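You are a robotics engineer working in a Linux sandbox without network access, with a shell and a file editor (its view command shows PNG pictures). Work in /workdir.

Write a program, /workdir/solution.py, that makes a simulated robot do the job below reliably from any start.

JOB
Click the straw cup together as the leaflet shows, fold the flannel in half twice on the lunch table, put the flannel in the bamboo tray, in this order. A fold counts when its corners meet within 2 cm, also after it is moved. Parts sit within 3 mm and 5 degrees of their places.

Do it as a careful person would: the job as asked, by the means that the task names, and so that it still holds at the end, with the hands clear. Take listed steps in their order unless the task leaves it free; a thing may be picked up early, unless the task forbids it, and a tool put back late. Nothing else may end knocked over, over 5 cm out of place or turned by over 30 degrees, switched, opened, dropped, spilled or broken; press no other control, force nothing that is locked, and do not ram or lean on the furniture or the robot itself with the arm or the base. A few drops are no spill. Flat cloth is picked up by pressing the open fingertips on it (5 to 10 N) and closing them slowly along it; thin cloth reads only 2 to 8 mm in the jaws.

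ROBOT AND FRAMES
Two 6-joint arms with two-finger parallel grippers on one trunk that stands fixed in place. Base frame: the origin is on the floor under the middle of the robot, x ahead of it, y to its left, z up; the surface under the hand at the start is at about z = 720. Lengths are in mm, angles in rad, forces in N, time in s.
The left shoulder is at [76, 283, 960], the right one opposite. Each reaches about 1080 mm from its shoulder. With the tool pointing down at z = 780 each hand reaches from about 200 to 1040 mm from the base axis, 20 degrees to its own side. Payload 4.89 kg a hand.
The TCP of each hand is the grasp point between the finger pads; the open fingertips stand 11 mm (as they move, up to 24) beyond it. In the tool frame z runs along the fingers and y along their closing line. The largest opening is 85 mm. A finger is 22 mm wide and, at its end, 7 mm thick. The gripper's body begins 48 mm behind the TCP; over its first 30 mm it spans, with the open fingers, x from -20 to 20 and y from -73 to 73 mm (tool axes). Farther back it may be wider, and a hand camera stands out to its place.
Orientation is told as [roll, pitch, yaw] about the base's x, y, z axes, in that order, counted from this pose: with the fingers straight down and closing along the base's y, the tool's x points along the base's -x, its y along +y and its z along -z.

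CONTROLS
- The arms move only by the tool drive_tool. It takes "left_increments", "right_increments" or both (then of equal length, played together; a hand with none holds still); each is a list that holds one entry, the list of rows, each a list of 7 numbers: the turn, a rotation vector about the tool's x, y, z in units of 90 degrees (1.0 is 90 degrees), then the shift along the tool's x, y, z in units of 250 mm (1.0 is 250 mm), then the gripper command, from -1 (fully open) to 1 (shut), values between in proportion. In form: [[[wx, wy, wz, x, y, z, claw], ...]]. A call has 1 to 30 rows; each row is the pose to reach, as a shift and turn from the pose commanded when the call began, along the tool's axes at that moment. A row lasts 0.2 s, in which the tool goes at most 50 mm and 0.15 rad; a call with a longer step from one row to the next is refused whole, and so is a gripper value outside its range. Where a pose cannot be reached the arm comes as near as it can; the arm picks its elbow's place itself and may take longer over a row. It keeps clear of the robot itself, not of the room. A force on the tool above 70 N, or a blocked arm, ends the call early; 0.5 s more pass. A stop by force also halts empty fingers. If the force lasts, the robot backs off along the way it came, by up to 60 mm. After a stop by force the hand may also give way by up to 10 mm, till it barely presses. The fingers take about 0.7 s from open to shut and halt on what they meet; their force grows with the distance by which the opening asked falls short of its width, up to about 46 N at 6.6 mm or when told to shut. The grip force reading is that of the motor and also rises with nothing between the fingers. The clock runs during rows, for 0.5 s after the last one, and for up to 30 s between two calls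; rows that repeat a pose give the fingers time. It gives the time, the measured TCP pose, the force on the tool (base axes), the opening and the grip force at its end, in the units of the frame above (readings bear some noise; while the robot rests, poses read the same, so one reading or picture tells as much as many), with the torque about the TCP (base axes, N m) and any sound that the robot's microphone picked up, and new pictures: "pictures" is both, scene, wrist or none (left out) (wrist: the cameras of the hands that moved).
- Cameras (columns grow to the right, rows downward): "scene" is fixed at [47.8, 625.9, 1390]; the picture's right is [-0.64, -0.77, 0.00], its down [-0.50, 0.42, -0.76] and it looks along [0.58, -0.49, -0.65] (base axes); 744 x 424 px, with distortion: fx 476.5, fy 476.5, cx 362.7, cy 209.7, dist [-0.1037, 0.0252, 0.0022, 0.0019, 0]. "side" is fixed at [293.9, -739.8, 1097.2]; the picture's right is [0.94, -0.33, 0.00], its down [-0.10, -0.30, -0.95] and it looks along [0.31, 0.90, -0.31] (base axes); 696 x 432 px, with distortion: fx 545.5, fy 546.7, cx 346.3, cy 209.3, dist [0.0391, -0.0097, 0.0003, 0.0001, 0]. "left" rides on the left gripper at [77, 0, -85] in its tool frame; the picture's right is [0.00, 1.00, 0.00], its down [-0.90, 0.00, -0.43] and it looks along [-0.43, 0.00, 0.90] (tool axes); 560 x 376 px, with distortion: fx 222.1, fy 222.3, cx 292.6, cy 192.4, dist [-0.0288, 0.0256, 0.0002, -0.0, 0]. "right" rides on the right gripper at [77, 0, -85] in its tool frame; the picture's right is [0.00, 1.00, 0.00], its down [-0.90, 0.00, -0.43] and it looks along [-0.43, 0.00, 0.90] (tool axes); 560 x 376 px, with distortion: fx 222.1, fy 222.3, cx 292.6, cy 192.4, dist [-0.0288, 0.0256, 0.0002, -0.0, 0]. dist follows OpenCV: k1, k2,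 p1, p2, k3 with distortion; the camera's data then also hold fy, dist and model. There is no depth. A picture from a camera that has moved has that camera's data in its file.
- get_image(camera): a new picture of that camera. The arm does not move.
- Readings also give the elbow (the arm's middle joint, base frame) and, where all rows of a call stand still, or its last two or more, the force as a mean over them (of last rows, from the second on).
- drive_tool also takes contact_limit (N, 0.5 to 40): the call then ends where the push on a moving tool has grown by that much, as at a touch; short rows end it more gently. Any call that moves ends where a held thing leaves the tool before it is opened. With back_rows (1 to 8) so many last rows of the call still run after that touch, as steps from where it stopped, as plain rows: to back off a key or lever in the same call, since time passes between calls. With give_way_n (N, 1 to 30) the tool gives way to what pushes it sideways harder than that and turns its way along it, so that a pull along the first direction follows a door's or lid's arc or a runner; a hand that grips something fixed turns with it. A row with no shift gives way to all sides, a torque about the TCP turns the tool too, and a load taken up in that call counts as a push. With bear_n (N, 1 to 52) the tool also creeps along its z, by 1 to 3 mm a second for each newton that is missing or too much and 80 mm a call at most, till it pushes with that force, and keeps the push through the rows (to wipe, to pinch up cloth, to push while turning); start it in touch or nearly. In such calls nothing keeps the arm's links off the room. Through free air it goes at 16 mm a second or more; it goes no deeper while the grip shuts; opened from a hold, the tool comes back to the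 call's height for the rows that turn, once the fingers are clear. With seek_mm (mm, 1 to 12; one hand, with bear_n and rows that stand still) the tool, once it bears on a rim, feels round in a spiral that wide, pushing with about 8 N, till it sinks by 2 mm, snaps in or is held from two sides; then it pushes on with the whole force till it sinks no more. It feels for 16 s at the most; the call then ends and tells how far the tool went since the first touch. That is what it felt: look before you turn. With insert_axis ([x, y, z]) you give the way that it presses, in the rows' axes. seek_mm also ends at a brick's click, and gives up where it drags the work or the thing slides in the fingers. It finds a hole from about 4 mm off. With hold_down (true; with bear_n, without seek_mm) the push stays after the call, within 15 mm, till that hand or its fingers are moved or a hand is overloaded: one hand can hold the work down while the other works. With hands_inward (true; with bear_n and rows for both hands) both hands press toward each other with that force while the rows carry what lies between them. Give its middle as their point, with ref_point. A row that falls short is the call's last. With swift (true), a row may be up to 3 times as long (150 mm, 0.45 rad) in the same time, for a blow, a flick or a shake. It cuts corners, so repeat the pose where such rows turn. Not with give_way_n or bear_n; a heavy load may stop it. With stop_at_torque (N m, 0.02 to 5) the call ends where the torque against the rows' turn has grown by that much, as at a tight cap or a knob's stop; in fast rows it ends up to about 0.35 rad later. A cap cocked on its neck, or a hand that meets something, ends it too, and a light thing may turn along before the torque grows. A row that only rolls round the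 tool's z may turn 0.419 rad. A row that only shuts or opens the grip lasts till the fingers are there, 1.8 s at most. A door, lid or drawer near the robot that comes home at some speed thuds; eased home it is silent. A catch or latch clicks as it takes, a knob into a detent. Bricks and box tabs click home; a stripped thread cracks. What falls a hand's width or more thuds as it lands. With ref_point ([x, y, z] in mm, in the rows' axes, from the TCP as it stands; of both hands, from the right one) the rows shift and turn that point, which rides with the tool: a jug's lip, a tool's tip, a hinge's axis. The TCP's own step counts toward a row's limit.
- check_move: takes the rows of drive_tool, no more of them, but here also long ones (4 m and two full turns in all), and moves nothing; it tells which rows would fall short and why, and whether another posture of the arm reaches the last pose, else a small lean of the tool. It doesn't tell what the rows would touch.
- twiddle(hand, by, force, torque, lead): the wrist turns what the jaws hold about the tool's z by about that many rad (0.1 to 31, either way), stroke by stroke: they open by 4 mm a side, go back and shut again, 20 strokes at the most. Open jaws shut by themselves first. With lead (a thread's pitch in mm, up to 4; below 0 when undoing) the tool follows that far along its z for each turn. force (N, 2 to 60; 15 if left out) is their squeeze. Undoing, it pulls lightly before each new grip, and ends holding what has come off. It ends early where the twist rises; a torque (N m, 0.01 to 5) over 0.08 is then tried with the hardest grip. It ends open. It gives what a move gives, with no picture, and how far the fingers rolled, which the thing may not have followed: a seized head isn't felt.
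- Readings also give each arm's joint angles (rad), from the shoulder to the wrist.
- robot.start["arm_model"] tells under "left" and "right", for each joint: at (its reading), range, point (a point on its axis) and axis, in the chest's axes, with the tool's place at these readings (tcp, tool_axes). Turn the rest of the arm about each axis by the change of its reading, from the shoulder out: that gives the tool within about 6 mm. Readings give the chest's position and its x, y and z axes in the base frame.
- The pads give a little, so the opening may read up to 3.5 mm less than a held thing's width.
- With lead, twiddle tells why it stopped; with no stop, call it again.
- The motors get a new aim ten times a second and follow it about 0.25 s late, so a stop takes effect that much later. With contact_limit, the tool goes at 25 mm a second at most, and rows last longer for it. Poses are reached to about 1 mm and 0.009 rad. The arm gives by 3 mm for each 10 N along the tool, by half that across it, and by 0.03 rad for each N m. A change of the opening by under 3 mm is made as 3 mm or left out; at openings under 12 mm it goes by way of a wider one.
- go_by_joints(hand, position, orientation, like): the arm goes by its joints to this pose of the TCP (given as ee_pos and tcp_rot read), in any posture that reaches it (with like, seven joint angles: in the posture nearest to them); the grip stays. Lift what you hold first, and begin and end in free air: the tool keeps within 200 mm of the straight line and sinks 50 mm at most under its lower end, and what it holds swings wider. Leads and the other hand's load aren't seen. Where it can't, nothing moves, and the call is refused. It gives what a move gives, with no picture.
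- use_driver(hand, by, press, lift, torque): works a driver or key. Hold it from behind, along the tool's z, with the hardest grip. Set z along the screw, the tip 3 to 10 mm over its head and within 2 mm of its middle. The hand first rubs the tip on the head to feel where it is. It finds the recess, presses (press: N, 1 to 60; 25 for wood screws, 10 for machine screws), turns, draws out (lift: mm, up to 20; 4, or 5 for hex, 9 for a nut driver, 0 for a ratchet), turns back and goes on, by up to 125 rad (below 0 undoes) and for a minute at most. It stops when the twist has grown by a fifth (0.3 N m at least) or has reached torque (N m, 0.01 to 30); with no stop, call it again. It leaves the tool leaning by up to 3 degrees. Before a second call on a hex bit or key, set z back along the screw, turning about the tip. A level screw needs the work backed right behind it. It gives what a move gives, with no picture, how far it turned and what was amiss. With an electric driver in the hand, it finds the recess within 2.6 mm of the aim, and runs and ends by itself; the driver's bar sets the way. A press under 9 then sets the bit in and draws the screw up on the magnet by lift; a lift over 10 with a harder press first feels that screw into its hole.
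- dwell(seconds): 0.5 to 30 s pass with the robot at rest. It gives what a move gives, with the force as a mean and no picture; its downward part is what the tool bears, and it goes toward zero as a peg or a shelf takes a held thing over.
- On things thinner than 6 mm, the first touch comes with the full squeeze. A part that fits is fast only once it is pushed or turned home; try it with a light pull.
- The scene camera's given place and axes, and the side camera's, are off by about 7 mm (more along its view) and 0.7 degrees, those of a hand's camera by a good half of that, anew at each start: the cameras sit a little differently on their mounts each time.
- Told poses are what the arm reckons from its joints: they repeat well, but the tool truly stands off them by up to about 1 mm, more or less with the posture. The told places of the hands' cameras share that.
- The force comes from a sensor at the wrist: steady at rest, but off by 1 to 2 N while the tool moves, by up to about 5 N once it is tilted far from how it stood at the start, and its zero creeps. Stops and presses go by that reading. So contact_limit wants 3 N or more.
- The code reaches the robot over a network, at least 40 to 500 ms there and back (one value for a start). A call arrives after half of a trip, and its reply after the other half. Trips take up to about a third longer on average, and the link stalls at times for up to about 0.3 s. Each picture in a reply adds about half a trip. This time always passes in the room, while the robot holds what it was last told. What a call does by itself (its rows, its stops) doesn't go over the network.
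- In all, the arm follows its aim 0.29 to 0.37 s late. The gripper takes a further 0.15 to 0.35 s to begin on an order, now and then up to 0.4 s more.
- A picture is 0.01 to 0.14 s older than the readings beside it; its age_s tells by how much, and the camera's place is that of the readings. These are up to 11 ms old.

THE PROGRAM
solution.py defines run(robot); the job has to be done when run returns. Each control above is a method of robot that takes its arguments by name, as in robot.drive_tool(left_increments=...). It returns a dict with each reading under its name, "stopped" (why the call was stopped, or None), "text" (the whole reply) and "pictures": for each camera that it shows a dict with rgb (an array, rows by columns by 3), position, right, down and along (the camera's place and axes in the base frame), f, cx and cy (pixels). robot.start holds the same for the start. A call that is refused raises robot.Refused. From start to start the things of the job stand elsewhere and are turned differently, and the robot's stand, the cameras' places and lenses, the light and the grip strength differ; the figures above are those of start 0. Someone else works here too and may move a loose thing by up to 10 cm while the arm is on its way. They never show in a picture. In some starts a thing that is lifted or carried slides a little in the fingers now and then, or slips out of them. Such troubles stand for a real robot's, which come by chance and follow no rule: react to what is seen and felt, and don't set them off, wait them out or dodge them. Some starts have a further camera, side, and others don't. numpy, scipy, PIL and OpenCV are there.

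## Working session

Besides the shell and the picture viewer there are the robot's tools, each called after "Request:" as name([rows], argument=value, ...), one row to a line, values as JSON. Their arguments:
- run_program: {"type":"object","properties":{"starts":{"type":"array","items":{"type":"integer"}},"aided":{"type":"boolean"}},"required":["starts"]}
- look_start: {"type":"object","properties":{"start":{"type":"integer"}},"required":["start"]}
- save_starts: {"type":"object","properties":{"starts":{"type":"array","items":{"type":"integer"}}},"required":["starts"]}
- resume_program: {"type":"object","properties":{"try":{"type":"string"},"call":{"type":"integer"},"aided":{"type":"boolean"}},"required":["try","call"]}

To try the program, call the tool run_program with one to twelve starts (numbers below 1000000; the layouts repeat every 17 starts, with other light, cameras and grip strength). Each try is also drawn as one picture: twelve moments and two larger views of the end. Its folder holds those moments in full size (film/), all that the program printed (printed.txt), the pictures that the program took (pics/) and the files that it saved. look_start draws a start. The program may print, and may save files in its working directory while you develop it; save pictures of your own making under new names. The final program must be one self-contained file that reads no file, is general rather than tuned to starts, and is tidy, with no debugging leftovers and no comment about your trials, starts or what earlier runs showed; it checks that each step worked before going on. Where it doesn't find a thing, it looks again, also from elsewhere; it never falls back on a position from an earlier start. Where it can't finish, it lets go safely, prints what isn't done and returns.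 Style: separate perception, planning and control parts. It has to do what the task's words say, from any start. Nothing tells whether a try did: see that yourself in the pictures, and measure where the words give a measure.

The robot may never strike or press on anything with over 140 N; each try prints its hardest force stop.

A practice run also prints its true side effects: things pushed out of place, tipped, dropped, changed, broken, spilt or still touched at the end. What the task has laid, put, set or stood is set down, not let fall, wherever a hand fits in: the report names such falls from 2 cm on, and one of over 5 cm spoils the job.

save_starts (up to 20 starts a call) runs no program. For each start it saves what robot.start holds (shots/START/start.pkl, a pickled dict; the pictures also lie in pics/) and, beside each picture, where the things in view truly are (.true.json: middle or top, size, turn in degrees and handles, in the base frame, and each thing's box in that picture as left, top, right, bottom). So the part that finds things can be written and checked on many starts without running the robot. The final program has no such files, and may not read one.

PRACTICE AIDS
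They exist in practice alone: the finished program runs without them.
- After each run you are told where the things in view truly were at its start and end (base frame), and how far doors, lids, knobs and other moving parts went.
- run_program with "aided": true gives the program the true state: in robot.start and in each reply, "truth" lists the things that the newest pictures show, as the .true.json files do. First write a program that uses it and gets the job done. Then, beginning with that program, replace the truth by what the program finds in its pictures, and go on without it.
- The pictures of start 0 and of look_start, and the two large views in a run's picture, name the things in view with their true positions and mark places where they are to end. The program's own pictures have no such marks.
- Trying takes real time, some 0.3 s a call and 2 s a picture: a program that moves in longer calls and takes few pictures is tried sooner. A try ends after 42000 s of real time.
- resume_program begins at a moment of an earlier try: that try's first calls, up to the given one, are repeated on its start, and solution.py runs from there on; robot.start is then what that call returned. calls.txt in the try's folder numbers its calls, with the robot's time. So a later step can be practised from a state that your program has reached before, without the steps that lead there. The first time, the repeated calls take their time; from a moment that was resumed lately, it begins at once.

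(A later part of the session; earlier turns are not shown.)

```bash
cd /workdir; cat tmp/exp9.py | head -30; cat tmp/exp10.py | head -25; cat tmp/exp12.py; cat tmp/camlib.py tmp/geo.py tmp/mont.py tmp/an11.py tmp/logtool.py; head -3 tmp/exp8.py
```

```text
PV={0:dict(force=9,rows=4,lag=0),1:dict(force=15,rows=8,lag=1),2:dict(bear=8,rows=10),3:dict(force=25,rows=6,lag=1),4:dict(force=8,rows=10,lag=1.3)}
def tcp(c,R,g,z): return np.r_[c[:2],z]-R[:,2]*tip(g)
def grab(J,op,top,force=15,rows=8,lag=1,bear=0,lift=775,high=True,pics='wrist'):
    """J: (arm, middle xy, R)"""
    move([(a,([([*a.p[:2],max(a.p[2],810)],None,op),([*c,830],R)] if high else [([*a.p[:2],max(a.p[2],top+30)],R,op)])+[(tcp(c,R,op,top+6),)]) for a,c,R in J],tag='above',**({'pictures':pics} if high else {}))
    for a,c,R in J: a.go(tcp(c,R,op,714),step=4,contact_limit=3.5,tag='touch')
    zt=[(a.m+R[:,2]*tip(op))[2] for a,c,R in J]
    gs=list(np.linspace(op,14,rows+1))[1:]+[0,0]
    if bear:
        r=move([(a,[(None,None,op)]*3+[(None,None,g) for g in gs]) for a,c,R in J],hold=1,tag='close',bear_n=bear)
    else:
        gz=np.interp(np.arange(len(gs))-lag,np.arange(-1,len(gs)),[op]+gs)
        r=move([(a,[(tcp(c,R,op,z0-.3*force+.5),None,op),(tcp(c,R,op,z0-.3*force),None,op)]+[(tcp(c,R,h,z0-.3*force+0.05*i),None,g) for i,(g,h) in enumerate(zip(gs,gz))]) for (a,c,R),z0 in zip(J,zt)],hold=1,tag='close')
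    r=move([(a,[([*c,lift],)]) for a,c,R in J],step=15,pictures=pics,tag='lift'); tp(r,'flannel')
    return r,zt
def ungrab(J,op,zt):
    gs=[14,14]+list(np.linspace(14,op,7))[1:]+[op]; gz=[6,10]+gs[1:-1]
    r=move([(a,[(tcp(c,R,6,z0+4),None,0),(tcp(c,R,6,z0),None,0)]+[(tcp(c,R,h,z0-2.5+.05*i),None,g) for i,(g,h) in enumerate(zip(gs,gz))]+[(tcp(c,R,op,z0-2),),(tcp(c,R,op,z0-1.5),),(tcp(c,R,op,z0+25),)]) for (a,c,R),z0 in zip(J,zt)],step=15,tag='ungrab'); tp(r,'flannel')
    return r
def drape(arms,end,d,th,zend,tag,op=36):
    """hang, then lay down trailing behind the hands, whose middle ends at end"""
    mid=np.mean([A.p[:2] for A in arms],0); W=[(-175,900,0),(-168,870,0),(-120,838,.15),(-60,zend+25,.6),(-20,zend+6,.95),(0,zend,1)]
    def way(A,s,z,k,R0_):
        Rk=tilt(R0_,d,th*k); return (np.r_[end+off[A]+d*s,z-24]-Rk[:,2]*24,Rk)
    off={A:A.p[:2]-mid for A in arms}; Rs={A:A.R for A in arms}
    r=move([(A,[way(A,*W[0],Rs[A])]) for A in arms],step=25,pictures='both',tag='hang'); tp(r,'flannel'); print('HANG',np.array(truth(r,'flannel')['own_corners'])[:,2])
    r=move([(A,[way(A,*w,Rs[A]) for w in W[1:]]) for A in arms],step=25,pictures='both',tag=tag); tp(r,'flannel')
    return move([(A,[(None,None,op),(A.p+[0,0,1],),(A.p+[0,0,2],),(A.p+[0,0,3],),(A.p-A.R[:,2]*45+[0,0,5],),(A.p-A.R[:,2]*45+[0,0,70],Rs[A])]) for A in arms],tag='release')
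def fold1C(r,L,R,O,trials,th,inset=36,op=76):
    for i,v in enumerate(trials):
def rot2(v,deg):
    c,s=np.cos(np.radians(deg)),np.sin(np.radians(deg)); return np.array([c*v[0]-s*v[1],s*v[0]+c*v[1]])
def ang(v): return np.degrees(np.arctan2(v[1],v[0]))
def drape2(arms,end,d,turn,th,zend,tag,op=36,drag=150):
    tips={A:A.p+A.R[:,2]*24 for A in arms}; mid=np.mean([t[:2] for t in tips.values()],0)
    off={A:rot2(tips[A][:2]-mid,turn) for A in arms}; Rs={A:Rot.from_euler('z',turn,degrees=True).as_matrix()@A.R for A in arms}
    W=[(-drag,875,0),(-drag+5,846,0),(-drag+50,814,.1),(-55,max(zend+8,782),.5),(-18,zend+3,.95),(0,zend,1)]
    def way(A,s,z,k):
        Rk=tilt(Rs[A],d,th*k); return (np.r_[end+off[A]+d*s,z]-Rk[:,2]*24,Rk)
    def part(A,f):
        Rk=Rot.from_euler('z',turn*f,degrees=True).as_matrix()@A.R
        return (np.r_[mid+(end-d*drag-mid)*f+rot2(tips[A][:2]-mid,turn*f),875]-Rk[:,2]*24,Rk)
    r=move([(A,[part(A,f) for f in(0,.25,.5,.75,1)]) for A in arms],step=30,pictures='both',tag='hang'); tp(r,'flannel'); print('HANG',np.array(truth(r,'flannel')['own_corners'])[:,2])
    r=move([(A,[way(A,*w) for w in W[1:]]) for A in arms],step=25,pictures='both',tag=tag); tp(r,'flannel')
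    return move([(A,[(None,None,op),(A.p+[0,0,1],),(A.p+[0,0,2],),(A.p+[0,0,3],),(A.p-A.R[:,2]*45+[0,0,5],),(A.p-A.R[:,2]*45+[0,0,70],Rs[A])]) for A in arms],tag='release')
def fold1D(r,L,R,O,th,inset=36,op=76):
    C=corners(r); near,far=order(C)
    e=unit(C[near[0]]-C[near[1]]); g=np.array([e[1],-e[0]])
    J=[(A,C[a]+unit(C[b]-C[a])*(np.linalg.norm(C[b]-C[a])+292)/4-sg*e*inset,yawR(yaw_for(g,-90*sg))) for A,a,b,sg in zip((L,R),near,far,(1,-1))]
    r,zt=grab(J,op,727,force=10,rows=6,lag=1)
    print('TRY1',((corners(r)-C)@g).round(),[r[h+'_finger_gap'] for h in('left','right')],np.round(zt,1))
    line=unit(L.p[:2]-R.p[:2]); g=unit([1,1]); e=unit([-1,1])
    drape2([L,R],O+[-235,-110],-g,135-ang(line),th,752 if th<50 else 765,'fold1',drag=140)
    r=move([(A,[([*(O+p),930],yawR(0,15),85)]) for A,p in((L,[-160,60]),(R,[-140,-200]))],pictures='both'); tp(r,'flannel')
    C=corners(r); print('FOLD1',th,inset,[(round(float((C[a]-C[b])@g)),round(float((C[a]-C[b])@e))) for a,b in zip(far,near)],truth(r,'flannel')['top_z'],truth(r,'flannel')['lies_open'],round(time.time()-T0))
def fold1F(r,L,R,O,th,inset=36,op=76,drag=200):
    C=corners(r); near,far=order(C)
    e=unit(C[near[0]]-C[near[1]]); g=np.array([e[1],-e[0]])
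    J=[(A,C[a]+unit(C[b]-C[a])*144-sg*e*inset,yawR(yaw_for(g,-90*sg))) for A,a,b,sg in zip((L,R),near,far,(1,-1))]
    r,zt=grab(J,op,727,force=10,rows=6,lag=1,pics='none')
    print('TRY1',((corners(r)-C)@g).round(),[r[h+'_finger_gap'] for h in('left','right')],np.round(zt,1))
    arms=[L,R]; end=O+[-295,-45]; d=-g; mid=np.mean([A.p[:2] for A in arms],0); off={A:A.p[:2]-mid for A in arms}; Rs={A:A.R for A in arms}
    zend=750 if th<50 else 763
    W=[(-drag,865,0),(-drag+5,842,0),(-drag+65,814,.2),(-drag+120,785,.6),(-30,zend+3,1),(0,zend,1)]
    def way(A,s,z,k):
        Rk=tilt(Rs[A],d,th*k); return (np.r_[end+off[A]+d*s,z]-Rk[:,2]*24,Rk)
    r=move([(A,[(np.r_[A.p[:2],860],)]+[way(A,*w) for w in W]) for A in arms],step=25,pictures='wrist',tag='fold1'); tp(r,'flannel')
    move([(A,[(None,None,36),(A.p+[0,0,1],),(A.p+[0,0,2],),(A.p+[0,0,3],),(A.p-A.R[:,2]*45+[0,0,5],),(A.p-A.R[:,2]*45+[0,0,70],Rs[A])]) for A in arms],tag='release')
    r=move([(A,[([*(O+p),930],yawR(0,15),85)]) for A,p in((L,[-170,135]),(R,[-200,-175]))],pictures='both'); tp(r,'flannel')
    C=corners(r); print('FOLD1',th,inset,[(round(float((C[a]-C[b])@g)),round(float((C[a]-C[b])@e))) for a,b in zip(far,near)],truth(r,'flannel')['top_z'],truth(r,'flannel')['lies_open'],round(time.time()-T0))
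    return r
def stroke(r,L,e,z,s0,ln,goff=22):
    """closed fingers, s0 from the spine towards the corners"""
    g=np.array([e[1],-e[0]]); C=corners(r); m=np.array(truth(r,'flannel')['centre'][:2])
    a=m+e*(68-s0)+g*((C.mean(0)-m)@g-goff); b=a-e*ln; y=yaw_for(e,0)
    L.path([([*a,800],yawR(y),0)],tag='pre')
    r=L.path([([*a,z+24],),([*a,z+24],),([*b,z+24],),([*b,z+24],),([*b,810],)],step=10,pictures='wrist',tag='stroke'); tp(r,'flannel')
    D=corners(r)-C; print('STROKE z',z,'s0',s0,'len',ln,'e',(D@e).round(),'g',(D@g).round(),truth(r,'flannel')['top_z'])
    return r
def scoop2(r,L,R,O,e,din=45,phi=30,goff=0,op=84,back=0,zlow=719.5):
    g=np.array([e[1],-e[0]]); m=np.array(truth(r,'flannel')['centre'][:2]); C=corners(r); rel(r,'BEFORE',e,g,1)
    T=truth(r,'bamboo') or truth(L.go(L.p+[0,100,130],pictures='both'),'bamboo'); tc=np.array(T['centre'][:2])
    y=yaw_for(e,0); R0_=yawR(y); s=np.sign(R0_[:2,1]@e); Q=m+e*(68-din)+g*goff
    def pose(k,zi):
        a=min(phi,np.degrees(np.arcsin(min(1,(zi-zlow)/(k+7))))); Rk=tilt(R0_,e,a); return fpose([*Q,zi],Rk,-s,k),Rk
    p,Rk=pose(op,739); L.path([(p+[0,0,80],Rk,op),(p+[0,0,79],),(p+[0,0,78],),(p+[0,0,25],)],tag='above')
    L.go(p-[0,0,8],step=4,contact_limit=4,tag='touch'); zi=(L.m-Rk[:,1]*s*op/2+Rk[:,2]*tip(op))[2]-1.5
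    gs=[74,64,54,46,38,32,26,20,14,0,0]; gz=[op]+gs[:8]+[16,16]
    r=L.path([(*pose(k,zi),q) for q,k in zip(gs,gz)],hold=1,tag='close')
    r=L.go(L.p+[0,0,25],step=10,tag='lift',pictures='wrist'); tp(r,'flannel'); print('SCOOP',din,phi,round(zi,1),r['left_finger_gap'],((corners(r)-C)@e).round())
    ds=[np.array([np.cos(t),np.sin(t)]) for t in np.radians(T['yaw']+90*np.arange(4))]; d=max(ds,key=lambda d:d@unit(tc-Q))
    Rr=R0_.T@L.R; p0=Q; p1=tc+d*(72-din)+np.array([d[1],-d[0]])*goff; D=np.linalg.norm(p1-p0); ways=[]
    for t in np.linspace(0,1,11)[1:]:
        P=(1-t)**3*p0+3*(1-t)**2*t*(p0+e*D/3)+3*(1-t)*t*t*(p1-d*D/2.5)+t**3*p1
        v=(1-t)**2*e*D/3+2*(1-t)*t*(p1-d*D/2.5-p0-e*D/3)+t*t*d*D/2.5
        Rk=tilt(yawR(yaw_for(v,0))@Rr,unit(v),-back*min(1,2*t)); ways.append((fpose([*P,zi+(35 if t<.85 else 25)],Rk,-s,16),Rk))
    E=np.r_[p1,zi+11]; ways.append((fpose(E,Rk,-s,16),))
    r=L.path(ways,step=22,pictures='wrist',tag='tray'); tp(r,'flannel'); rel(r,'HELDT',d,np.array([d[1],-d[0]]),1)
    low=L.p+Rk[:,1]*s*8+Rk[:,2]*tip(16); gs=[14,28,40,50,50,50]; gz=[16,16,28,40,50,50]
    if phi-back<20: r=L.path([(None,None,50),(L.p+[0,0,1],),(L.p+[0,0,2],),(L.p+[0,0,3],),(L.p+[0,0,60],),([*tc,930],yawR(0,10),85)],step=20,pictures='both',tag='release')
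    else: r=L.path([(fpose(low+[0,0,.05*i],Rk,s,k),None,q) for i,(q,k) in enumerate(zip(gs,gz))]+[(fpose(low+e3(d)*18+[0,0,12],Rk,s,50),),(fpose(low+e3(d)*40+[0,0,60],Rk,s,50),),([*tc,930],yawR(0,10),85)],step=20,pictures='both',tag='release')
    tp(r,'flannel')
    rel(r,f'TRAY din {din} phi {phi} back {back} goff {goff}',d,np.array([d[1],-d[0]]),1); print('   at',((np.array(truth(r,'flannel')['centre'][:2])-tc)@np.array([d,[d[1],-d[0]]]).T).round(),np.array(truth(r,'bamboo')['centre'][:2])-tc)
import json, cv2, numpy as np
from scipy.spatial.transform import Rotation as Rot
def load(path):
    d=json.load(open(path.replace('.png','.json')))
    d['rgb']=cv2.imread(path)[:,:,::-1].copy()
    return d
def axes(d):
    A=np.array([d['right'],d['down'],d['along']],float).T
    u,_,v=np.linalg.svd(A); return u@v
def project(d,P,corr=np.zeros(6)):
    A=axes(d); c=np.array(d['position'])+A@corr[:3]; A=A@Rot.from_rotvec(corr[3:]).as_matrix()
    q=(np.asarray(P,float)-c)@A
    x,y=q[...,0]/q[...,2],q[...,1]/q[...,2]
    k1,k2,p1,p2,k3=d['dist']; r2=x*x+y*y; f=1+k1*r2+k2*r2*r2+k3*r2**3
    return np.stack([d['f']*(x*f+2*p1*x*y+p2*(r2+2*x*x))+d['cx'],d['fy']*(y*f+p1*(r2+2*y*y)+2*p2*x*y)+d['cy']],-1)
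def circle(x,y,z,r,n=90):
    a=np.linspace(0,2*np.pi,n,endpoint=False)
    return np.stack([x+r*np.cos(a),y+r*np.sin(a),np.full(n,z)],-1)
import sys; sys.path.insert(0,'tmp')
from camlib import *
from mont import mont
from scipy.optimize import least_squares
from scipy.ndimage import map_coordinates
P='runs/002_start0/pics/'
V=[load(P+f'{k:03d}_right.png') for k in (10,12,13,15,16,19)]
c,s=np.cos(np.radians(-93)),np.sin(np.radians(-93))
pos=dict(holder=(649,-45),liner=(646,-169),band=(639,-264),straw=(644,-342),lid=(556,-168),mouth=(548,-252),cover=(549,-322))
# circles: part, r, z
C=[('holder',34,766),('holder',30.5,766),('holder',42,724),('liner',30,818),('liner',27.5,818),('liner',30,728),('band',33.5,742),('band',30.5,742),('band',33.5,728),('lid',33,742),('lid',33,728),('lid',11.5,756),('lid',4.5,756),('lid',11.5,742),
('straw',8,842),('straw',8,830),('straw',4,852),('straw',4,765),('straw',11,765),('mouth',7.5,728),('mouth',7.5,744),('mouth',4.5,758),('cover',14.5,728),('cover',14.5,793),('cover',12,796)]
corr=np.array(eval(sys.argv[1])) if len(sys.argv)>1 else np.zeros(6)
def crops(V,C,pos,corr,parts,out):
    ims=[]
    for part in parts:
        for d in V:
            pts=[project(d,circle(*pos[p],z,r,60),corr) for p,r,z in C if p==part]
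            a=np.concatenate(pts); m=(a.min(0)+a.max(0))/2; h=(a.max(0)-a.min(0)).max()/2+8
            S=160/h
            M=np.array([[S,0,160-S*m[0]],[0,S,160-S*m[1]]])
            im=cv2.warpAffine(d['rgb'][:,:,::-1],M,(320,320),flags=cv2.INTER_CUBIC)
            for q in pts:
                for u in q@M[:,:2].T+M[:,2]: cv2.circle(im,tuple(int(v*16) for v in u),10,(0,0,255),-1,cv2.LINE_AA,4)
            ims.append(cv2.rotate(im,cv2.ROTATE_180))
    mont(ims,out,len(V))
if __name__=='__main__':
    crops(V,C,pos,corr,list(pos),'tmp/a.png')
import sys, cv2, numpy as np
def mont(files, out, cols, w=None):
    ims=[cv2.imread(f) if isinstance(f,str) else f for f in files]
    ims=[i for i in ims if i is not None]
    W=w or max(i.shape[1] for i in ims)
    ims=[cv2.resize(i,(W,int(i.shape[0]*W/i.shape[1])),interpolation=cv2.INTER_AREA if W<i.shape[1] else cv2.INTER_CUBIC) for i in ims]
    H=max(i.shape[0] for i in ims)
    rows=(len(ims)+cols-1)//cols
    M=np.zeros((rows*H,cols*W,3),np.uint8)
    for k,i in enumerate(ims):
        M[(k//cols)*H:(k//cols)*H+i.shape[0],(k%cols)*W:(k%cols+1)*W]=i
    cv2.imwrite(out,M)
if __name__=='__main__':
    mont(sys.argv[4:],sys.argv[1],int(sys.argv[2]),int(sys.argv[3]) or None)
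import sys,re,numpy as np,ast
def states(d):
    out=[];tag=None
    for l in open(d+'/log.txt'):
        if l.startswith('   TRUE flannel'):
            m=re.match(r'   TRUE flannel (\[.*?\]) (\[\[.*\]\]) (\S+) (\S+)',l)
            out.append((tag,np.array(ast.literal_eval(m[1])),np.array(ast.literal_eval(m[2])),float(m[3]),float(m[4])))
        elif re.match(r'^\S* ?[lr] \[',l): tag=l.split(' ')[0]
    return out
if __name__=='__main__':
  for d in sys.argv[1:]:
    S=states(d); print(d)
    i=[k for k,s in enumerate(S) if s[0]=='fold1'][0]
    for tag,m,C,lo,tz in S[i-3:i+2]:
        e=(C[0]+C[3]-C[1]-C[2]); e[2]=0; e/=np.linalg.norm(e); g=np.array([e[1],-e[0],0]); B=np.array([g,e,[0,0,1]])
        print('  ',tag,(B@(C[3]-C[0])).round(),(B@(C[2]-C[1])).round(),'w',round((C[0]-C[1])@e),round((C[3]-C[2])@e),C[:,2],tz)
import re,ast,numpy as np
def parse(d):
    """list of (tag, hands{l:(p,gap,grip)}, corners or None, top)"""
    out=[];cur=None
    for l in open(d+'/log.txt'):
        m=re.match(r'(\S*) ([lr]) (\[.*?\]) > (\[.*?\]) (\[.*?\]) F (\[.*?\]) g (\S+) (\S+)',l)
        if m:
            h=(np.array(ast.literal_eval(m[4])),float(m[7]),float(m[8]),ast.literal_eval(m[6]))
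            if cur and cur['tag']==m[1] and cur['C'] is None: cur[m[2]]=h
            else: cur={'tag':m[1],m[2]:h,'C':None}; out.append(cur)
        m=re.match(r'\s+TRUE flannel (\[.*?\]) (\[\[.*?\]\]) (\S+) (\S+)',l)
        if m: cur['C']=np.array(ast.literal_eval(m[2])); cur['top']=float(m[4]); cur['m']=np.array(ast.literal_eval(m[1]))
    return out
def away(L,R,O):
    R.go([O[0]-200,O[1]-400,960],yawR(0))
def fold1B(r,L,R,O,delta=4,inset=40,op=70):
```

```bash
cd /workdir; for s in 0 2 3 4 5 6 7 8 9 10 11 13; do echo "== $s"; grep -E "^(SIDES|FOLD|TABLE|TRAY|SCOOP|TRY|   at)" runs/013_start$s/log.txt; done
```

```text
== 0
SIDES [292. 295. 273. 286.] 740.0 573
TRY1 [ 50.  39. -29. -46.] [7.5, 7.5] [724.6 724.1]
FOLD1 30 36 [(0, 13), (14, 14)] 742.0 0.52 808
TRY2 [ 10. -45. -32.  10.] [  4.  -8. -10.   3.] 7.2 728.6
FOLD2 th 60 h 10 goff 45 d [1.0, 8.0, 13.0, 0.0] g [-8.0, 2.0, 0.0, 0.0] max 14 758.0 0.28 960
SCOOP 736.3 9.6 [791. 788. 751. 751.]
TABLE din 42 phi 30 goff 35 diag False d [9.0, 17.0, 21.0, 0.0] g [-13.0, -2.0, -7.0, 0.0] max 22 767.0 0.27 1096
SCOOP 754.5 3.6 [793. 734. 723. 723.]
TRAY  din 42 phi 30 goff 35 diag False d [153.0, 8.0, 6.0, 0.0] g [-57.0, -12.0, -12.0, 0.0] max 163 773.0 0.29 1190
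   at [-109.   57.] [0. 0.]
== 2
SIDES [289. 292. 283. 284.] 732.0 474
TRY1 [ 38.  39. -37. -44.] [7.7, 8.3] [724.4 724.5]
FOLD1 55 36 [(13, 7), (10, 9)] 751.0 0.49 683
TRY2 [  9. -15. -28.   9.] [  3. -11.  -9.   3.] 9.2 727.9
FOLD2 th 60 h 10 goff 45 d [-6.0, 9.0, 7.0, 0.0] g [-1.0, 3.0, 13.0, 0.0] max 19 769.0 0.26 826
SCOOP 736.0 9.2 [788. 764. 753. 749.]
TABLE din 42 phi 30 goff 35 diag False d [-1.0, 13.0, 10.0, 0.0] g [3.0, 6.0, 9.0, 0.0] max 14 757.0 0.27 948
SCOOP 736.5 12.1 [795. 758. 748. 760.]
TRAY  din 55 phi 45 goff 35 diag False d [13.0, 22.0, 10.0, 0.0] g [-0.0, 6.0, 7.0, 0.0] max 22 766.0 0.25 1110
   at [-0.  5.] [ 1. 12.]
== 3
SIDES [285. 290. 278. 283.] 735.0 440
TRY1 [ 38.  41. -32. -40.] [8.0, 8.0] [724.3 724.7]
FOLD1 30 36 [(14, 10), (11, 12)] 751.0 0.49 669
TRY2 [ 10. -45. -32.  10.] [  2.  -9. -10.   2.] 6.5 728.5
FOLD2 th 60 h 10 goff 45 d [-1.0, 11.0, 9.0, 0.0] g [1.0, 6.0, 14.0, 0.0] max 17 761.0 0.27 811
SCOOP 736.1 11.6 [787. 758. 750. 744.]
TABLE din 42 phi 50 goff 35 diag False d [10.0, 23.0, 20.0, 0.0] g [1.0, 4.0, 10.0, 0.0] max 23 751.0 0.27 918
SCOOP 754.7 5.3 [790. 747. 735. 733.]
TRAY  din 42 phi 50 goff 35 diag False d [183.0, 180.0, 7.0, 0.0] g [-51.0, -38.0, 14.0, 0.0] max 190 764.0 0.39 1012
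   at [-75.  39.] [0. 0.]
== 4
SIDES [292. 294. 285. 283.] 732.0 505
TRY1 [ 53.  38. -40. -45.] [7.6, 7.6] [724.5 724.5]
FOLD1 55 36 [(-1, 14), (12, 12)] 741.0 0.52 718
TRY2 [0. 0. 0. 0.] [0. 0. 0. 0.] 0.0 762.1
FOLD2 th 60 h 10 goff 45 d [-293.0, -278.0, 14.0, 0.0] g [-5.0, 7.0, -1.0, 0.0] max 307 742.0 0.53 775
SCOOP 743.2 0.0 [723. 730. 725. 723.]
TABLE din 42 phi 50 goff 35 diag False d [-296.0, -280.0, 14.0, 0.0] g [-22.0, -8.0, -1.0, 0.0] max 310 742.0 0.52 843
SCOOP 742.7 0.0 [723. 729. 725. 723.]
TRAY  din 34 phi 50 goff 35 diag False d [-241.0, -221.0, 13.0, 0.0] g [83.0, 89.0, -5.0, 0.0] max 269 761.0 0.47 903
   at [-381.  213.] [0. 1.]
== 5
SIDES [286. 291. 273. 282.] 740.0 428
TRY1 [ 39.  41. -29. -40.] [7.8, 7.8] [724.9 724.7]
FOLD1 30 36 [(17, 9), (11, 7)] 750.0 0.49 641
TRY2 [  7. -46. -29.   7.] [  2. -10.  -9.   3.] 6.8 728.6
FOLD2 th 60 h 10 goff 45 d [-4.0, 10.0, 9.0, 0.0] g [3.0, 8.0, 17.0, 0.0] max 19 764.0 0.27 766
SCOOP 736.3 12.1 [794. 767. 763. 752.]
TABLE din 55 phi 30 goff 35 diag False d [-2.0, 14.0, 12.0, 0.0] g [8.0, 11.0, 14.0, 0.0] max 18 754.0 0.26 878
SCOOP 736.6 12.7 [795. 760. 754. 752.]
TRAY  din 55 phi 30 goff 35 diag False d [3.0, 22.0, 20.0, 0.0] g [9.0, 9.0, 11.0, 0.0] max 23 765.0 0.27 1011
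   at [-9.  4.] [0. 0.]
== 6
SIDES [286. 290. 285. 285.] 732.0 520
TRY1 [ 40.  40. -39. -40.] [7.2, 7.2] [724.1 725.3]
FOLD1 55 36 [(12, 6), (10, 9)] 745.0 0.51 778
TRY2 [  9. -16. -29.   9.] [  3. -11.  -9.   3.] 9.4 728.0
FOLD2 th 60 h 10 goff 45 d [-5.0, 11.0, 7.0, 0.0] g [-3.0, 2.0, 12.0, 0.0] max 19 768.0 0.27 927
SCOOP 736.2 11.5 [795. 767. 755. 755.]
TABLE din 55 phi 30 goff 35 diag False d [6.0, 23.0, 21.0, 0.0] g [6.0, 13.0, 17.0, 0.0] max 27 757.0 0.28 1036
SCOOP 735.9 11.9 [803. 759. 752. 754.]
TRAY  din 65 phi 30 goff 0 diag True d [18.0, 31.0, 28.0, 0.0] g [12.0, 15.0, 12.0, 0.0] max 35 763.0 0.27 1172
   at [-2.  8.] [0. 0.]
== 7
SIDES [292. 295. 154. 241.] 792.0 453
== 8
SIDES [292. 294. 277. 286.] 737.0 541
TRY1 [ 39.  42. -33. -46.] [7.6, 8.0] [724.3 723. ]
FOLD1 55 36 [(11, 11), (12, 10)] 745.0 0.51 727
TRY2 [  8. -14. -29.   7.] [  2. -14. -10.   2.] 8.4 728.1
FOLD2 th 60 h 10 goff 45 d [-4.0, 11.0, 11.0, 0.0] g [-2.0, 3.0, 10.0, 0.0] max 19 763.0 0.27 860
SCOOP 736.3 12.9 [793. 761. 751. 740.]
TABLE din 55 phi 45 goff 35 diag False d [3.0, 18.0, 18.0, 0.0] g [4.0, 8.0, 10.0, 0.0] max 21 754.0 0.28 962
SCOOP 736.2 12.9 [792. 760. 754. 761.]
TRAY  din 42 phi 30 goff 35 diag False d [15.0, 29.0, 27.0, 0.0] g [-1.0, 4.0, 3.0, 0.0] max 29 758.0 0.27 1088
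   at [-6. 11.] [0. 0.]
== 9
SIDES [288. 292. 284. 282.] 732.0 494
TRY1 [ 38.  40. -39. -43.] [7.6, 8.1] [724.  724.6]
FOLD1 30 36 [(14, 7), (10, 9)] 751.0 0.49 716
TRY2 [  8. -16. -27.   9.] [  3. -21. -14.   3.] 8.7 728.0
FOLD2 th 60 h 10 goff 45 d [-5.0, 10.0, 8.0, 0.0] g [-2.0, 3.0, 14.0, 0.0] max 21 767.0 0.27 851
SCOOP 736.0 7.1 [776. 779. 761. 752.]
TABLE din 34 phi 50 goff 35 diag False d [0.0, 16.0, 12.0, 0.0] g [-4.0, 1.0, 9.0, 0.0] max 18 763.0 0.27 968
SCOOP 754.0 3.7 [782. 746. 727. 723.]
TRAY  din 34 phi 50 goff 35 diag False d [159.0, 145.0, -10.0, 0.0] g [23.0, 12.0, 10.0, 0.0] max 169 757.0 0.38 1055
   at [-74. -10.] [0. 0.]
== 10
SIDES [286. 291. 277. 284.] 734.0 502
TRY1 [ 38.  41. -34. -42.] [7.2, 7.2] [724.6 724.9]
FOLD1 55 36 [(13, 10), (13, 9)] 745.0 0.51 727
TRY2 [  0. -31. -11.   0.] [ 0. -4.  3.  0.] 2.3 741.0
FOLD2 th 60 h 10 goff 45 d [-249.0, -38.0, 10.0, 0.0] g [33.0, 11.0, 13.0, 0.0] max 260 755.0 0.39 843
SCOOP 743.5 2.9 [741. 767. 727. 723.]
TABLE din 34 phi 50 goff 35 diag False d [-202.0, 9.0, 10.0, 0.0] g [44.0, 0.0, 14.0, 0.0] max 216 757.0 0.36 928
SCOOP 746.2 10.7 [723. 737. 735. 733.]
TRAY  din 42 phi 50 goff 35 diag False d [-91.0, 83.0, 38.0, 0.0] g [62.0, 3.0, 17.0, 0.0] max 185 771.0 0.31 1071
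   at [-36.   5.] [0. 0.]
== 11
SIDES [288. 291. 284. 287.] 732.0 448
TRY1 [ 39.  41. -38. -41.] [7.1, 7.6] [724.9 724.6]
FOLD1 30 36 [(10, 8), (9, 7)] 751.0 0.49 663
TRY2 [  8. -16. -27.   7.] [  2. -18. -12.   2.] 8.4 728.9
FOLD2 th 60 h 10 goff 45 d [-8.0, 9.0, 8.0, 0.0] g [-3.0, 2.0, 9.0, 0.0] max 20 769.0 0.27 802
SCOOP 736.7 11.6 [799. 769. 758. 754.]
TABLE din 65 phi 30 goff 0 diag True d [-4.0, 11.0, 9.0, 0.0] g [7.0, 9.0, 10.0, 0.0] max 15 768.0 0.26 912
SCOOP 736.9 12.5 [798. 762. 755. 756.]
TRAY  din 65 phi 30 goff 0 diag True d [3.0, 17.0, 14.0, 0.0] g [12.0, 14.0, 10.0, 0.0] max 22 768.0 0.27 1059
   at [-4.  2.] [0. 0.]
== 13
SIDES [289. 292. 282. 287.] 732.0 499
TRY1 [ 38.  40. -36. -42.] [8.4, 7.5] [723.6 724.4]
FOLD1 55 36 [(11, 9), (11, 10)] 745.0 0.51 719
TRY2 [  9. -14. -29.   8.] [  2. -13.  -9.   3.] 8.7 727.6
FOLD2 th 60 h 10 goff 45 d [-6.0, 9.0, 9.0, 0.0] g [-2.0, 2.0, 10.0, 0.0] max 19 763.0 0.27 850
SCOOP 736.0 12.0 [798. 768. 759. 754.]
TABLE din 65 phi 30 goff 0 diag True d [-4.0, 12.0, 8.0, 0.0] g [5.0, 8.0, 9.0, 0.0] max 16 762.0 0.26 957
SCOOP 735.6 9.6 [797. 772. 762. 757.]
TRAY  din 55 phi 30 goff 35 diag False d [12.0, 27.0, 26.0, 0.0] g [24.0, 22.0, 20.0, 0.0] max 35 762.0 0.27 1119
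   at [-6.  4.] [0. 0.]
```

```bash
cd /workdir; head -22 runs/013_start7/log.txt | cut -c1-230; echo; cat runs/013_start7/printed.txt | tail -5 | cut -c1-300; ls runs/003_start0; grep -n -i -E "left the tool|TRUE" runs/003_start0/printed.txt | cut -c1-220 | head -30
```

```text
 r [690.0, -163.0, 815.0] > [689.9, -163.4, 815.3] [0.002, 0.002, -0.106] F [0.7, 0.5, 0.2] g 85.1 0.1  3.7 7 
 r [690.0, -163.0, 770.0] > [689.8, -163.4, 770.1] [0.002, 0.002, -0.104] F [0.2, 0.0, -0.3] g 85.1 0.1  5.3 3 
 r [690.0, -163.0, 770.0] > [689.9, -163.8, 771.1] [0.0, 0.004, -0.106] F [-0.9, 0.9, 3.4] g 46.7 35.2  8.0 6 
 r [495.0, -570.0, 770.5] > [586.1, -178.3, 795.0] [0.007, -0.002, -0.913] F [1.5, 0.3, 0.7] g 6.5 2.7 row 8 (right hand): the held thing left the tool; the comma 10.3 6 
 r [586.1, -178.3, 795.0] > [585.6, -177.4, 794.4] [0.005, -0.002, -0.913] F [0.4, -0.1, 0.1] g 85.1 0.0  13.1 6 
 r [600.0, -380.0, 930.0] > [599.7, -379.0, 929.2] [-0.003, 0.005, -0.002] F [0.2, -0.5, 0.0] g 85.1 0.1  17.4 7 
 l [646.0, 38.0, 790.0] > [645.8, 38.6, 790.0] [0.0, 0.004, 1.224] F [-0.2, 0.4, 0.7] g 85.1 0.1  20.5 6 
touch l [646.0, 38.0, 730.0] > [646.3, 38.4, 745.0] [0.002, 0.004, 1.222] F [-0.1, 0.8, 2.9] g 85.1 0.3 row 14 (left hand): the force on the tool changed by as muc 24.1 18 
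 l [646.3, 38.4, 743.5] > [646.3, 38.4, 744.3] [0.002, 0.004, 1.222] F [0.2, 0.4, 3.2] g 85.1 0.1  25.3 7 
slide l [575.0, -110.0, 743.5] > [575.1, -109.3, 743.3] [0.0, -0.009, 0.436] F [-0.4, 1.9, 2.7] g 85.1 0.8  28.0 19 
release l [635.0, -110.0, 930.0] > [634.1, -110.5, 929.9] [0.005, 0.258, 0.0] F [0.0, -0.8, -0.5] g 85.1 0.0  31.1 23 
   TRUE flannel [587.0, -90.0, 737.0] [[466.0, -54.0, 723.0], [556.0, -134.0, 723.0], [718.0, -159.0, 724.0], [600.0, 36.0, 724.0]] 0.36 769.0
 l [600.0, 200.0, 900.0] > [599.5, 198.7, 899.9] [0.002, -0.005, 0.0] F [-0.2, 0.5, -0.2] g 85.1 0.0  34.7 6 
above r [682.6, -140.4, 755.7] > [682.5, -139.6, 755.1] [0.004, -0.002, 1.084] F [0.6, 0.2, 0.8] g 60.4 0.0  38.4 8 
touch r [682.6, -140.4, 734.7] > [682.6, -139.8, 746.5] [0.006, -0.002, 1.082] F [0.1, 0.2, 2.8] g 60.4 0.3 row 5 (right hand): the force on the tool changed by as muc 40.4 12 
close r [682.6, -140.4, 749.0] > [683.5, -140.3, 752.1] [0.0, -0.006, 1.087] F [-1.5, 0.6, 8.4] g 3.4 39.6  44.4 31 
lift r [682.6, -140.4, 765.0] > [682.5, -140.4, 764.1] [0.0, 0.0, 1.085] F [0.4, 0.1, -0.6] g 2.7 40.0  45.8 11 
   TRUE flannel [601.0, -96.0, 737.0] [[473.0, -54.0, 723.0], [557.0, -136.0, 723.0], [688.0, -163.0, 723.0], [622.0, 31.0, 724.0]] 0.36 774.0
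PINCH 60 70 9 4 0.0 0 [2.7] [725.1]
above l [610.9, -7.4, 755.7] > [610.8, -7.6, 755.5] [0.002, -0.005, -0.277] F [-0.1, 0.1, 0.3] g 60.4 0.0  49.8 24 
touch l [610.9, -7.4, 734.7] > [611.1, -7.6, 742.3] [0.002, -0.005, -0.277] F [-0.5, 0.5, 2.3] g 60.4 0.6 row 6 (left hand): the force on the tool changed by as much 52.1 14 
close l [610.9, -7.4, 744.8] > [611.2, -7.8, 747.1] [-0.004, -0.009, -0.283] F [-0.2, -0.8, 6.7] g 4.9 39.5  56.1 35 

calls.txt
film
film.png
pics
printed.txt
solution.py
6: r goal [ 646.3 -169.7  872.7] -> [646.2, -169.3, 872.8] [0.0, -0.002, -0.19] F [-0.1, -0.1, -0.2] T [0.03, -0.01, 0.0] gap 56.4 0.0 stopped in row 2 (right hand): the held thing left the tool; the commanded pose is no
51: r goal [ 644.6 -341.6  970. ] -> [644.0, -342.0, 959.9] [-0.007, 0.004, 0.002] F [-0.1, -0.2, 0.4] T [0.04, -0.04, 0.0] gap 0.0 36.9 stopped in row 3 (right hand): the held thing left the tool; the commanded pose is 
```

```bash
cd /workdir; sed -n '1,9p;45,53p' runs/003_start0/printed.txt | cut -c1-260; sed -n '/def run/,$p' runs/003_start0/solution.py | cut -c1-220 | head -50; grep -l "held thing left" runs/*/log.txt runs/*/printed.txt | tr '\n' ' '
```

```text
===== liner 84.66369709254012
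 r goal [ 646.  -169.  1029.6] -> [645.8, -168.9, 1030.0] [-0.002, 0.002, -0.19] F [-0.8, -0.7, 0.3] T [0.1, -0.14, -0.03] gap 80.4 0.0 None 2.3 6.9 
 r goal [ 646.  -169.   812.7] -> [645.7, -168.3, 813.2] [-0.002, 0.002, -0.19] F [-0.1, -0.4, 0.5] T [0.08, -0.03, 0.01] gap 80.4 0.1 None 6.1 11.1 
  corr r goal [ 646.3 -169.7  812.1] -> [646.6, -169.3, 812.3] [-0.002, 0.002, -0.19] F [-0.2, -0.5, 0.8] T [0.08, -0.05, 0.0] gap 80.4 0.2 None 7.5 5.0 
grip r goal [ 646.3 -169.7  812.1] -> [646.6, -169.3, 812.3] [-0.002, 0.002, -0.19] F [-0.5, -0.8, 0.6] T [0.1, -0.08, 0.01] gap 59.1 17.0 None 9.2 8.1 
 r goal [ 646.3 -169.7  872.7] -> [646.2, -169.3, 872.8] [0.0, -0.002, -0.19] F [-0.1, -0.1, -0.2] T [0.03, -0.01, 0.0] gap 56.4 0.0 stopped in row 2 (right hand): the held thing left the tool; the commanded pose is now the measured one 11.0 11.1 stopped in ro
 r goal [649.  -45.  872.7] -> [649.0, -44.9, 873.0] [-0.004, -0.002, -0.19] F [-0.1, -0.2, 0.0] T [0.05, -0.02, 0.0] gap 56.4 0.1 None 12.8 5.8 
 r goal [649.  -45.  854.7] -> [648.4, -44.9, 855.2] [0.0, 0.0, -0.19] F [-0.3, -0.4, 0.7] T [0.06, -0.05, 0.0] gap 56.4 0.0 None 14.2 8.2 
  corr r goal [649.6 -45.1 854.1] -> [649.5, -45.7, 853.9] [0.0, -0.002, -0.19] F [-0.3, -0.5, 0.8] T [0.07, -0.05, 0.01] gap 56.4 0.1 None 16.1 5.9 
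 r goal [649.2 -45.2 940. ] -> [649.3, -45.2, 928.6] [-0.014, 0.005, -0.192] F [-0.7, 0.1, 0.1] T [0.01, -0.11, 0.0] gap 44.7 0.2 None 87.5 8.4 
===== blue 121.96090444387569
 r goal [ 644. -342.  940.] -> [643.4, -342.1, 930.1] [-0.007, 0.004, 0.002] F [-0.2, 0.0, 0.2] T [0.01, -0.04, 0.0] gap 34.8 0.0 None 90.3 11.6 
 r goal [ 644. -342.  850.] -> [643.4, -342.4, 840.1] [-0.007, 0.004, 0.002] F [-0.7, -0.4, 0.7] T [0.06, -0.11, 0.01] gap 34.8 0.0 None 92.3 7.7 
  corr r goal [ 644.6 -341.6  859.8] -> [643.3, -342.4, 849.9] [-0.007, 0.004, 0.002] F [-0.3, -0.5, 0.2] T [0.09, -0.06, 0.01] gap 34.8 0.1 None 93.7 6.6 
grip r goal [ 644.6 -341.6  859.8] -> [643.4, -342.4, 849.9] [-0.007, 0.004, 0.002] F [-0.2, -0.3, 0.2] T [0.05, -0.05, 0.01] gap 15.9 45.6 None 95.7 10.4 
 r goal [ 644.6 -341.6  970. ] -> [644.0, -342.0, 959.9] [-0.007, 0.004, 0.002] F [-0.1, -0.2, 0.4] T [0.04, -0.04, 0.0] gap 0.0 36.9 stopped in row 3 (right hand): the held thing left the tool; the commanded pose is now the measured one 97.6 12.0 stopped in r
 r goal [649. -45. 970.] -> [649.2, -44.6, 969.6] [-0.007, -0.002, -0.192] F [-0.3, -0.3, 0.5] T [0.06, -0.06, 0.01] gap 0.0 36.8 None 100.3 19.6 
 r goal [649. -45. 959.] -> [649.0, -44.7, 958.9] [-0.005, 0.0, -0.19] F [0.3, -0.7, 0.5] T [0.09, 0.0, 0.0] gap 0.0 37.0 None 101.7 11.7 
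def run(robot):
    T=lambda n: truth(robot.start,n)
    A=Arm(robot,'right')
    h=np.array(T('holder')['centre'][:2]);hy=T('holder')['yaw']
    plan=[('liner',728,60,-11,66,766,725,80),('band',728,67,-60,1.5,815,766,82),('lid',728,23,0,14.5,815,805,45),('blue',728,16,0,98,833,737,35),('mouth',728,15,-90,2,861,849,35),('cover',728,29,-90,40,879,819,50)]
    for name,z0,w,yaw,ht,entry,seat,op in plan:
        c=np.array(T(name)['centre'][:2]); off=ht+tip(w)
        print('=====',name,off)
        A.go([*c,max(A.p[2],900)],yawR(yaw),gap=op)
        A.fine([*c,z0+off],step=30)
        A.go(gap=w-4 if name in('liner',) else 0,tag='grip')
        top=max(entry+off+15,z0+off+60)
        A.z(top)
        A.go([*h,top],yawR(hy))
        r=A.fine([*h,entry+off+4],pictures='both')
        A.z(seat+off-8,step=5,contact_limit=6,tag='touch')
        A.go(bear_n=25,hold=8,tag='bear')
        r=A.go(gap=op,tag='open')
        r=A.z(max(A.p[2]+60,entry+60),pictures='both'); print(truth(r,name),truth(r,'holder'))
        A.z(940)
runs/005_start111/log.txt runs/005_start128/log.txt runs/005_start26/log.txt runs/005_start43/log.txt runs/005_start77/log.txt runs/005_start9/log.txt runs/005_start94/log.txt runs/006_start12/log.txt runs/006_start15/log.txt runs/008_start1/log.txt runs/008_start11/log.txt runs/008_start2/log.txt runs/008_start3/log.txt runs/008_start4/log.txt runs/009_start0/log.txt runs/009_start11/log.txt runs/009_start5/log.txt runs/009_start7/log.txt runs/010_start11/log.txt runs/010_start13/log.txt runs/010_start4/log.txt runs/011_start10/log.txt runs/011_start11/log.txt runs/011_start13/log.txt runs/011_start4/log.txt runs/012_start0/log.txt runs/012_start10/log.txt runs/012_start11/log.txt runs/012_start13/log.txt runs/012_start3/log.txt runs/012_start4/log.txt runs/012_start6/log.txt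 runs/012_start8/log.txt runs/013_start0/log.txt runs/013_start11/log.txt runs/013_start13/log.txt runs/013_start4/log.txt runs/013_start6/log.txt runs/013_start7/log.txt runs/003_start0/printed.txt runs/004_start1/printed.txt 
```

```bash
cd /workdir; grep -n -B3 -A3 "held thing left" runs/004_start1/printed.txt | cut -c1-250; sed -n '10,14p;54,60p' runs/003_start0/printed.txt | cut -c1-330; for f in runs/01[23]_start*/log.txt; do grep -H "held thing left" $f | cut -c1-170 | awk '{print $1,$2,$(NF-20),$(NF-19),$(NF-18),$(NF-17),$(NF-16),$(NF-15)}' ; done | head -30
```

```text
117- r [676.1, 8.9, 822.2] > [677.9, 9.0, 824.1] [0.002, 0.005, -1.208] F [3.1, -0.6, 3.5] g 85.0 1.4  145.2 6 
118- r [676.1, 8.9, 822.2] > [676.8, 8.9, 827.5] [-0.002, 0.004, -1.199] F [-1.1, -3.7, 13.3] g 38.5 20.0  147.7 15 
119- r [676.1, 8.9, 828.2] > [680.7, 7.8, 839.5] [0.009, 0.002, -1.206] F [7.1, -6.8, 20.1] g 0.0 32.0  149.5 9 
120: r [526.1, 8.9, 828.2] > [532.2, 8.6, 827.9] [-0.002, 0.004, -1.204] F [0.5, -0.2, -0.5] g 0.0 33.4 row 6 (right hand): the held thing left the tool; the comma 151.5 10 
121- r [532.2, 8.6, 819.9] > [532.0, 9.0, 819.7] [-0.003, 0.004, -1.204] F [0.6, -0.3, -0.3] g 0.0 33.1  153.1 5 
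122- r [532.2, 8.6, 819.9] > [532.0, 9.0, 819.7] [-0.003, 0.004, -1.204] F [0.9, -0.2, 0.0] g 85.0 0.1  155.2 5 
123- r [532.2, 8.6, 940.0] > [532.0, 9.0, 939.5] [-0.003, 0.004, -1.204] F [0.3, -0.3, -0.3] g 85.0 0.0  156.8 6 
touch r goal [649.6 -45.1 801.7] -> [649.8, -45.1, 802.2] [0.0, 0.0, -0.19] F [0.2, -0.5, 0.4] T [0.09, 0.01, 0.01] gap 56.4 0.2 None 19.6 12.0 
bear r goal [649.6 -45.1 801.7] -> [649.8, -44.7, 771.6] [-0.005, -0.007, -0.19] F [-3.3, -0.8, 18.5] T [-0.07, -0.03, 0.0] gap 57.3 5.4 None 23.4 19.5 
open r goal [649.8 -44.7 771.6] -> [649.9, -44.2, 776.4] [-0.003, -0.004, -0.191] F [-0.5, -0.4, 0.8] T [0.07, -0.07, 0.02] gap 79.5 0.1 None 26.8 16.4 
 r goal [649.8 -44.7 831.6] -> [649.9, -45.8, 823.9] [-0.002, -0.005, -0.191] F [-0.1, -0.3, 0.3] T [0.07, -0.01, 0.01] gap 80.1 0.1 None 28.3 9.2 
{'name': 'white cup liner', 'centre': [646.0, -150.0, 773.0], 'size': [60.0, 60.0, 90.0], 'yaw': -90.0, 'tilt': 0, 'foot_top_z': [728.0, 818.0]} {'name': 'two-handled cup holder', 'centre': [649.0, -45.0, 756.0], 'size': [140.0, 84.0, 72.0], 'yaw': -11.0, 'tilt': 0, 'foot_top_z': [720.0, 792.0]}
touch r goal [649. -45. 851.] -> [649.0, -44.6, 850.8] [-0.005, -0.001, -0.19] F [-0.2, 0.0, 0.9] T [-0.01, -0.07, 0.02] gap 0.0 36.5 None 107.8 37.1 
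bear r goal [649. -45. 851.] -> [649.1, -44.5, 831.7] [-0.003, -0.001, -0.19] F [-6.8, -4.0, 26.7] T [0.05, 0.12, 0.0] gap 0.0 36.2 None 110.8 28.1 
open r goal [649.1 -44.5 831.7] -> [649.7, -44.1, 831.0] [-0.003, -0.001, -0.19] F [0.3, -0.3, 0.3] T [0.06, 0.04, -0.01] gap 34.8 0.0 None 113.2 24.8 
 r goal [649.1 -44.5 893. ] -> [649.2, -44.6, 881.7] [-0.003, -0.001, -0.19] F [-0.3, 0.1, 0.3] T [0.0, -0.07, -0.01] gap 34.8 0.1 None 114.8 8.6 
{'name': 'blue straw', 'centre': [645.0, -341.0, 790.0], 'size': [16.0, 16.0, 124.0], 'yaw': -103.0, 'tilt': 0, 'foot_top_z': [728.0, 852.0]} {'name': 'two-handled cup holder', 'centre': [650.0, -44.0, 756.0], 'size': [140.0, 84.0, 72.0], 'yaw': -11.0, 'tilt': 0, 'foot_top_z': [720.0, 792.0]}
 r goal [649.1 -44.5 940. ] -> [649.1, -44.8, 928.1] [-0.003, -0.001, -0.19] F [1.1, 0.3, 0.3] T [-0.04, 0.13, 0.0] gap 34.8 0.1 None 116.9 7.5 
===== mouth 25.9772172996156
runs/012_start0/log.txt: r -44.4, 771.1] [0.002, 0.002, -0.188] F
runs/012_start10/log.txt: r [548.6, -203.2, 792.9] [-0.002, 0.002, -1.571]
runs/012_start11/log.txt: r [713.7, -121.3, 769.3] [-0.001, 0.004, -1.522]
runs/012_start13/log.txt: r -71.4, 770.9] [-0.002, 0.002, 1.466] F
runs/012_start3/log.txt: r 770.8] [0.0, 0.002, 0.716] F [0.8,
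runs/012_start4/log.txt: r -113.8, 771.2] [0.002, 0.0, -0.314] F
runs/012_start6/log.txt: r -18.2, 769.7] [0.002, -0.004, 1.449] F
runs/012_start8/log.txt: r 771.1] [0.0, -0.002, -0.52] F [-0.9,
runs/013_start0/log.txt: r 771.3] [0.0, 0.004, -0.188] F [-0.4,
runs/013_start11/log.txt: r [713.7, -121.3, 769.3] [-0.001, 0.004, -1.522]
runs/013_start13/log.txt: r -71.4, 770.9] [-0.002, 0.002, 1.466] F
runs/013_start4/log.txt: r -114.2, 770.0] [0.002, 0.0, -0.311] F
runs/013_start6/log.txt:close l [580.8, 211.3, 752.7] [-0.522, 0.0, 0.775]
runs/013_start7/log.txt: r -178.3, 795.0] [0.007, -0.002, -0.913] F
```

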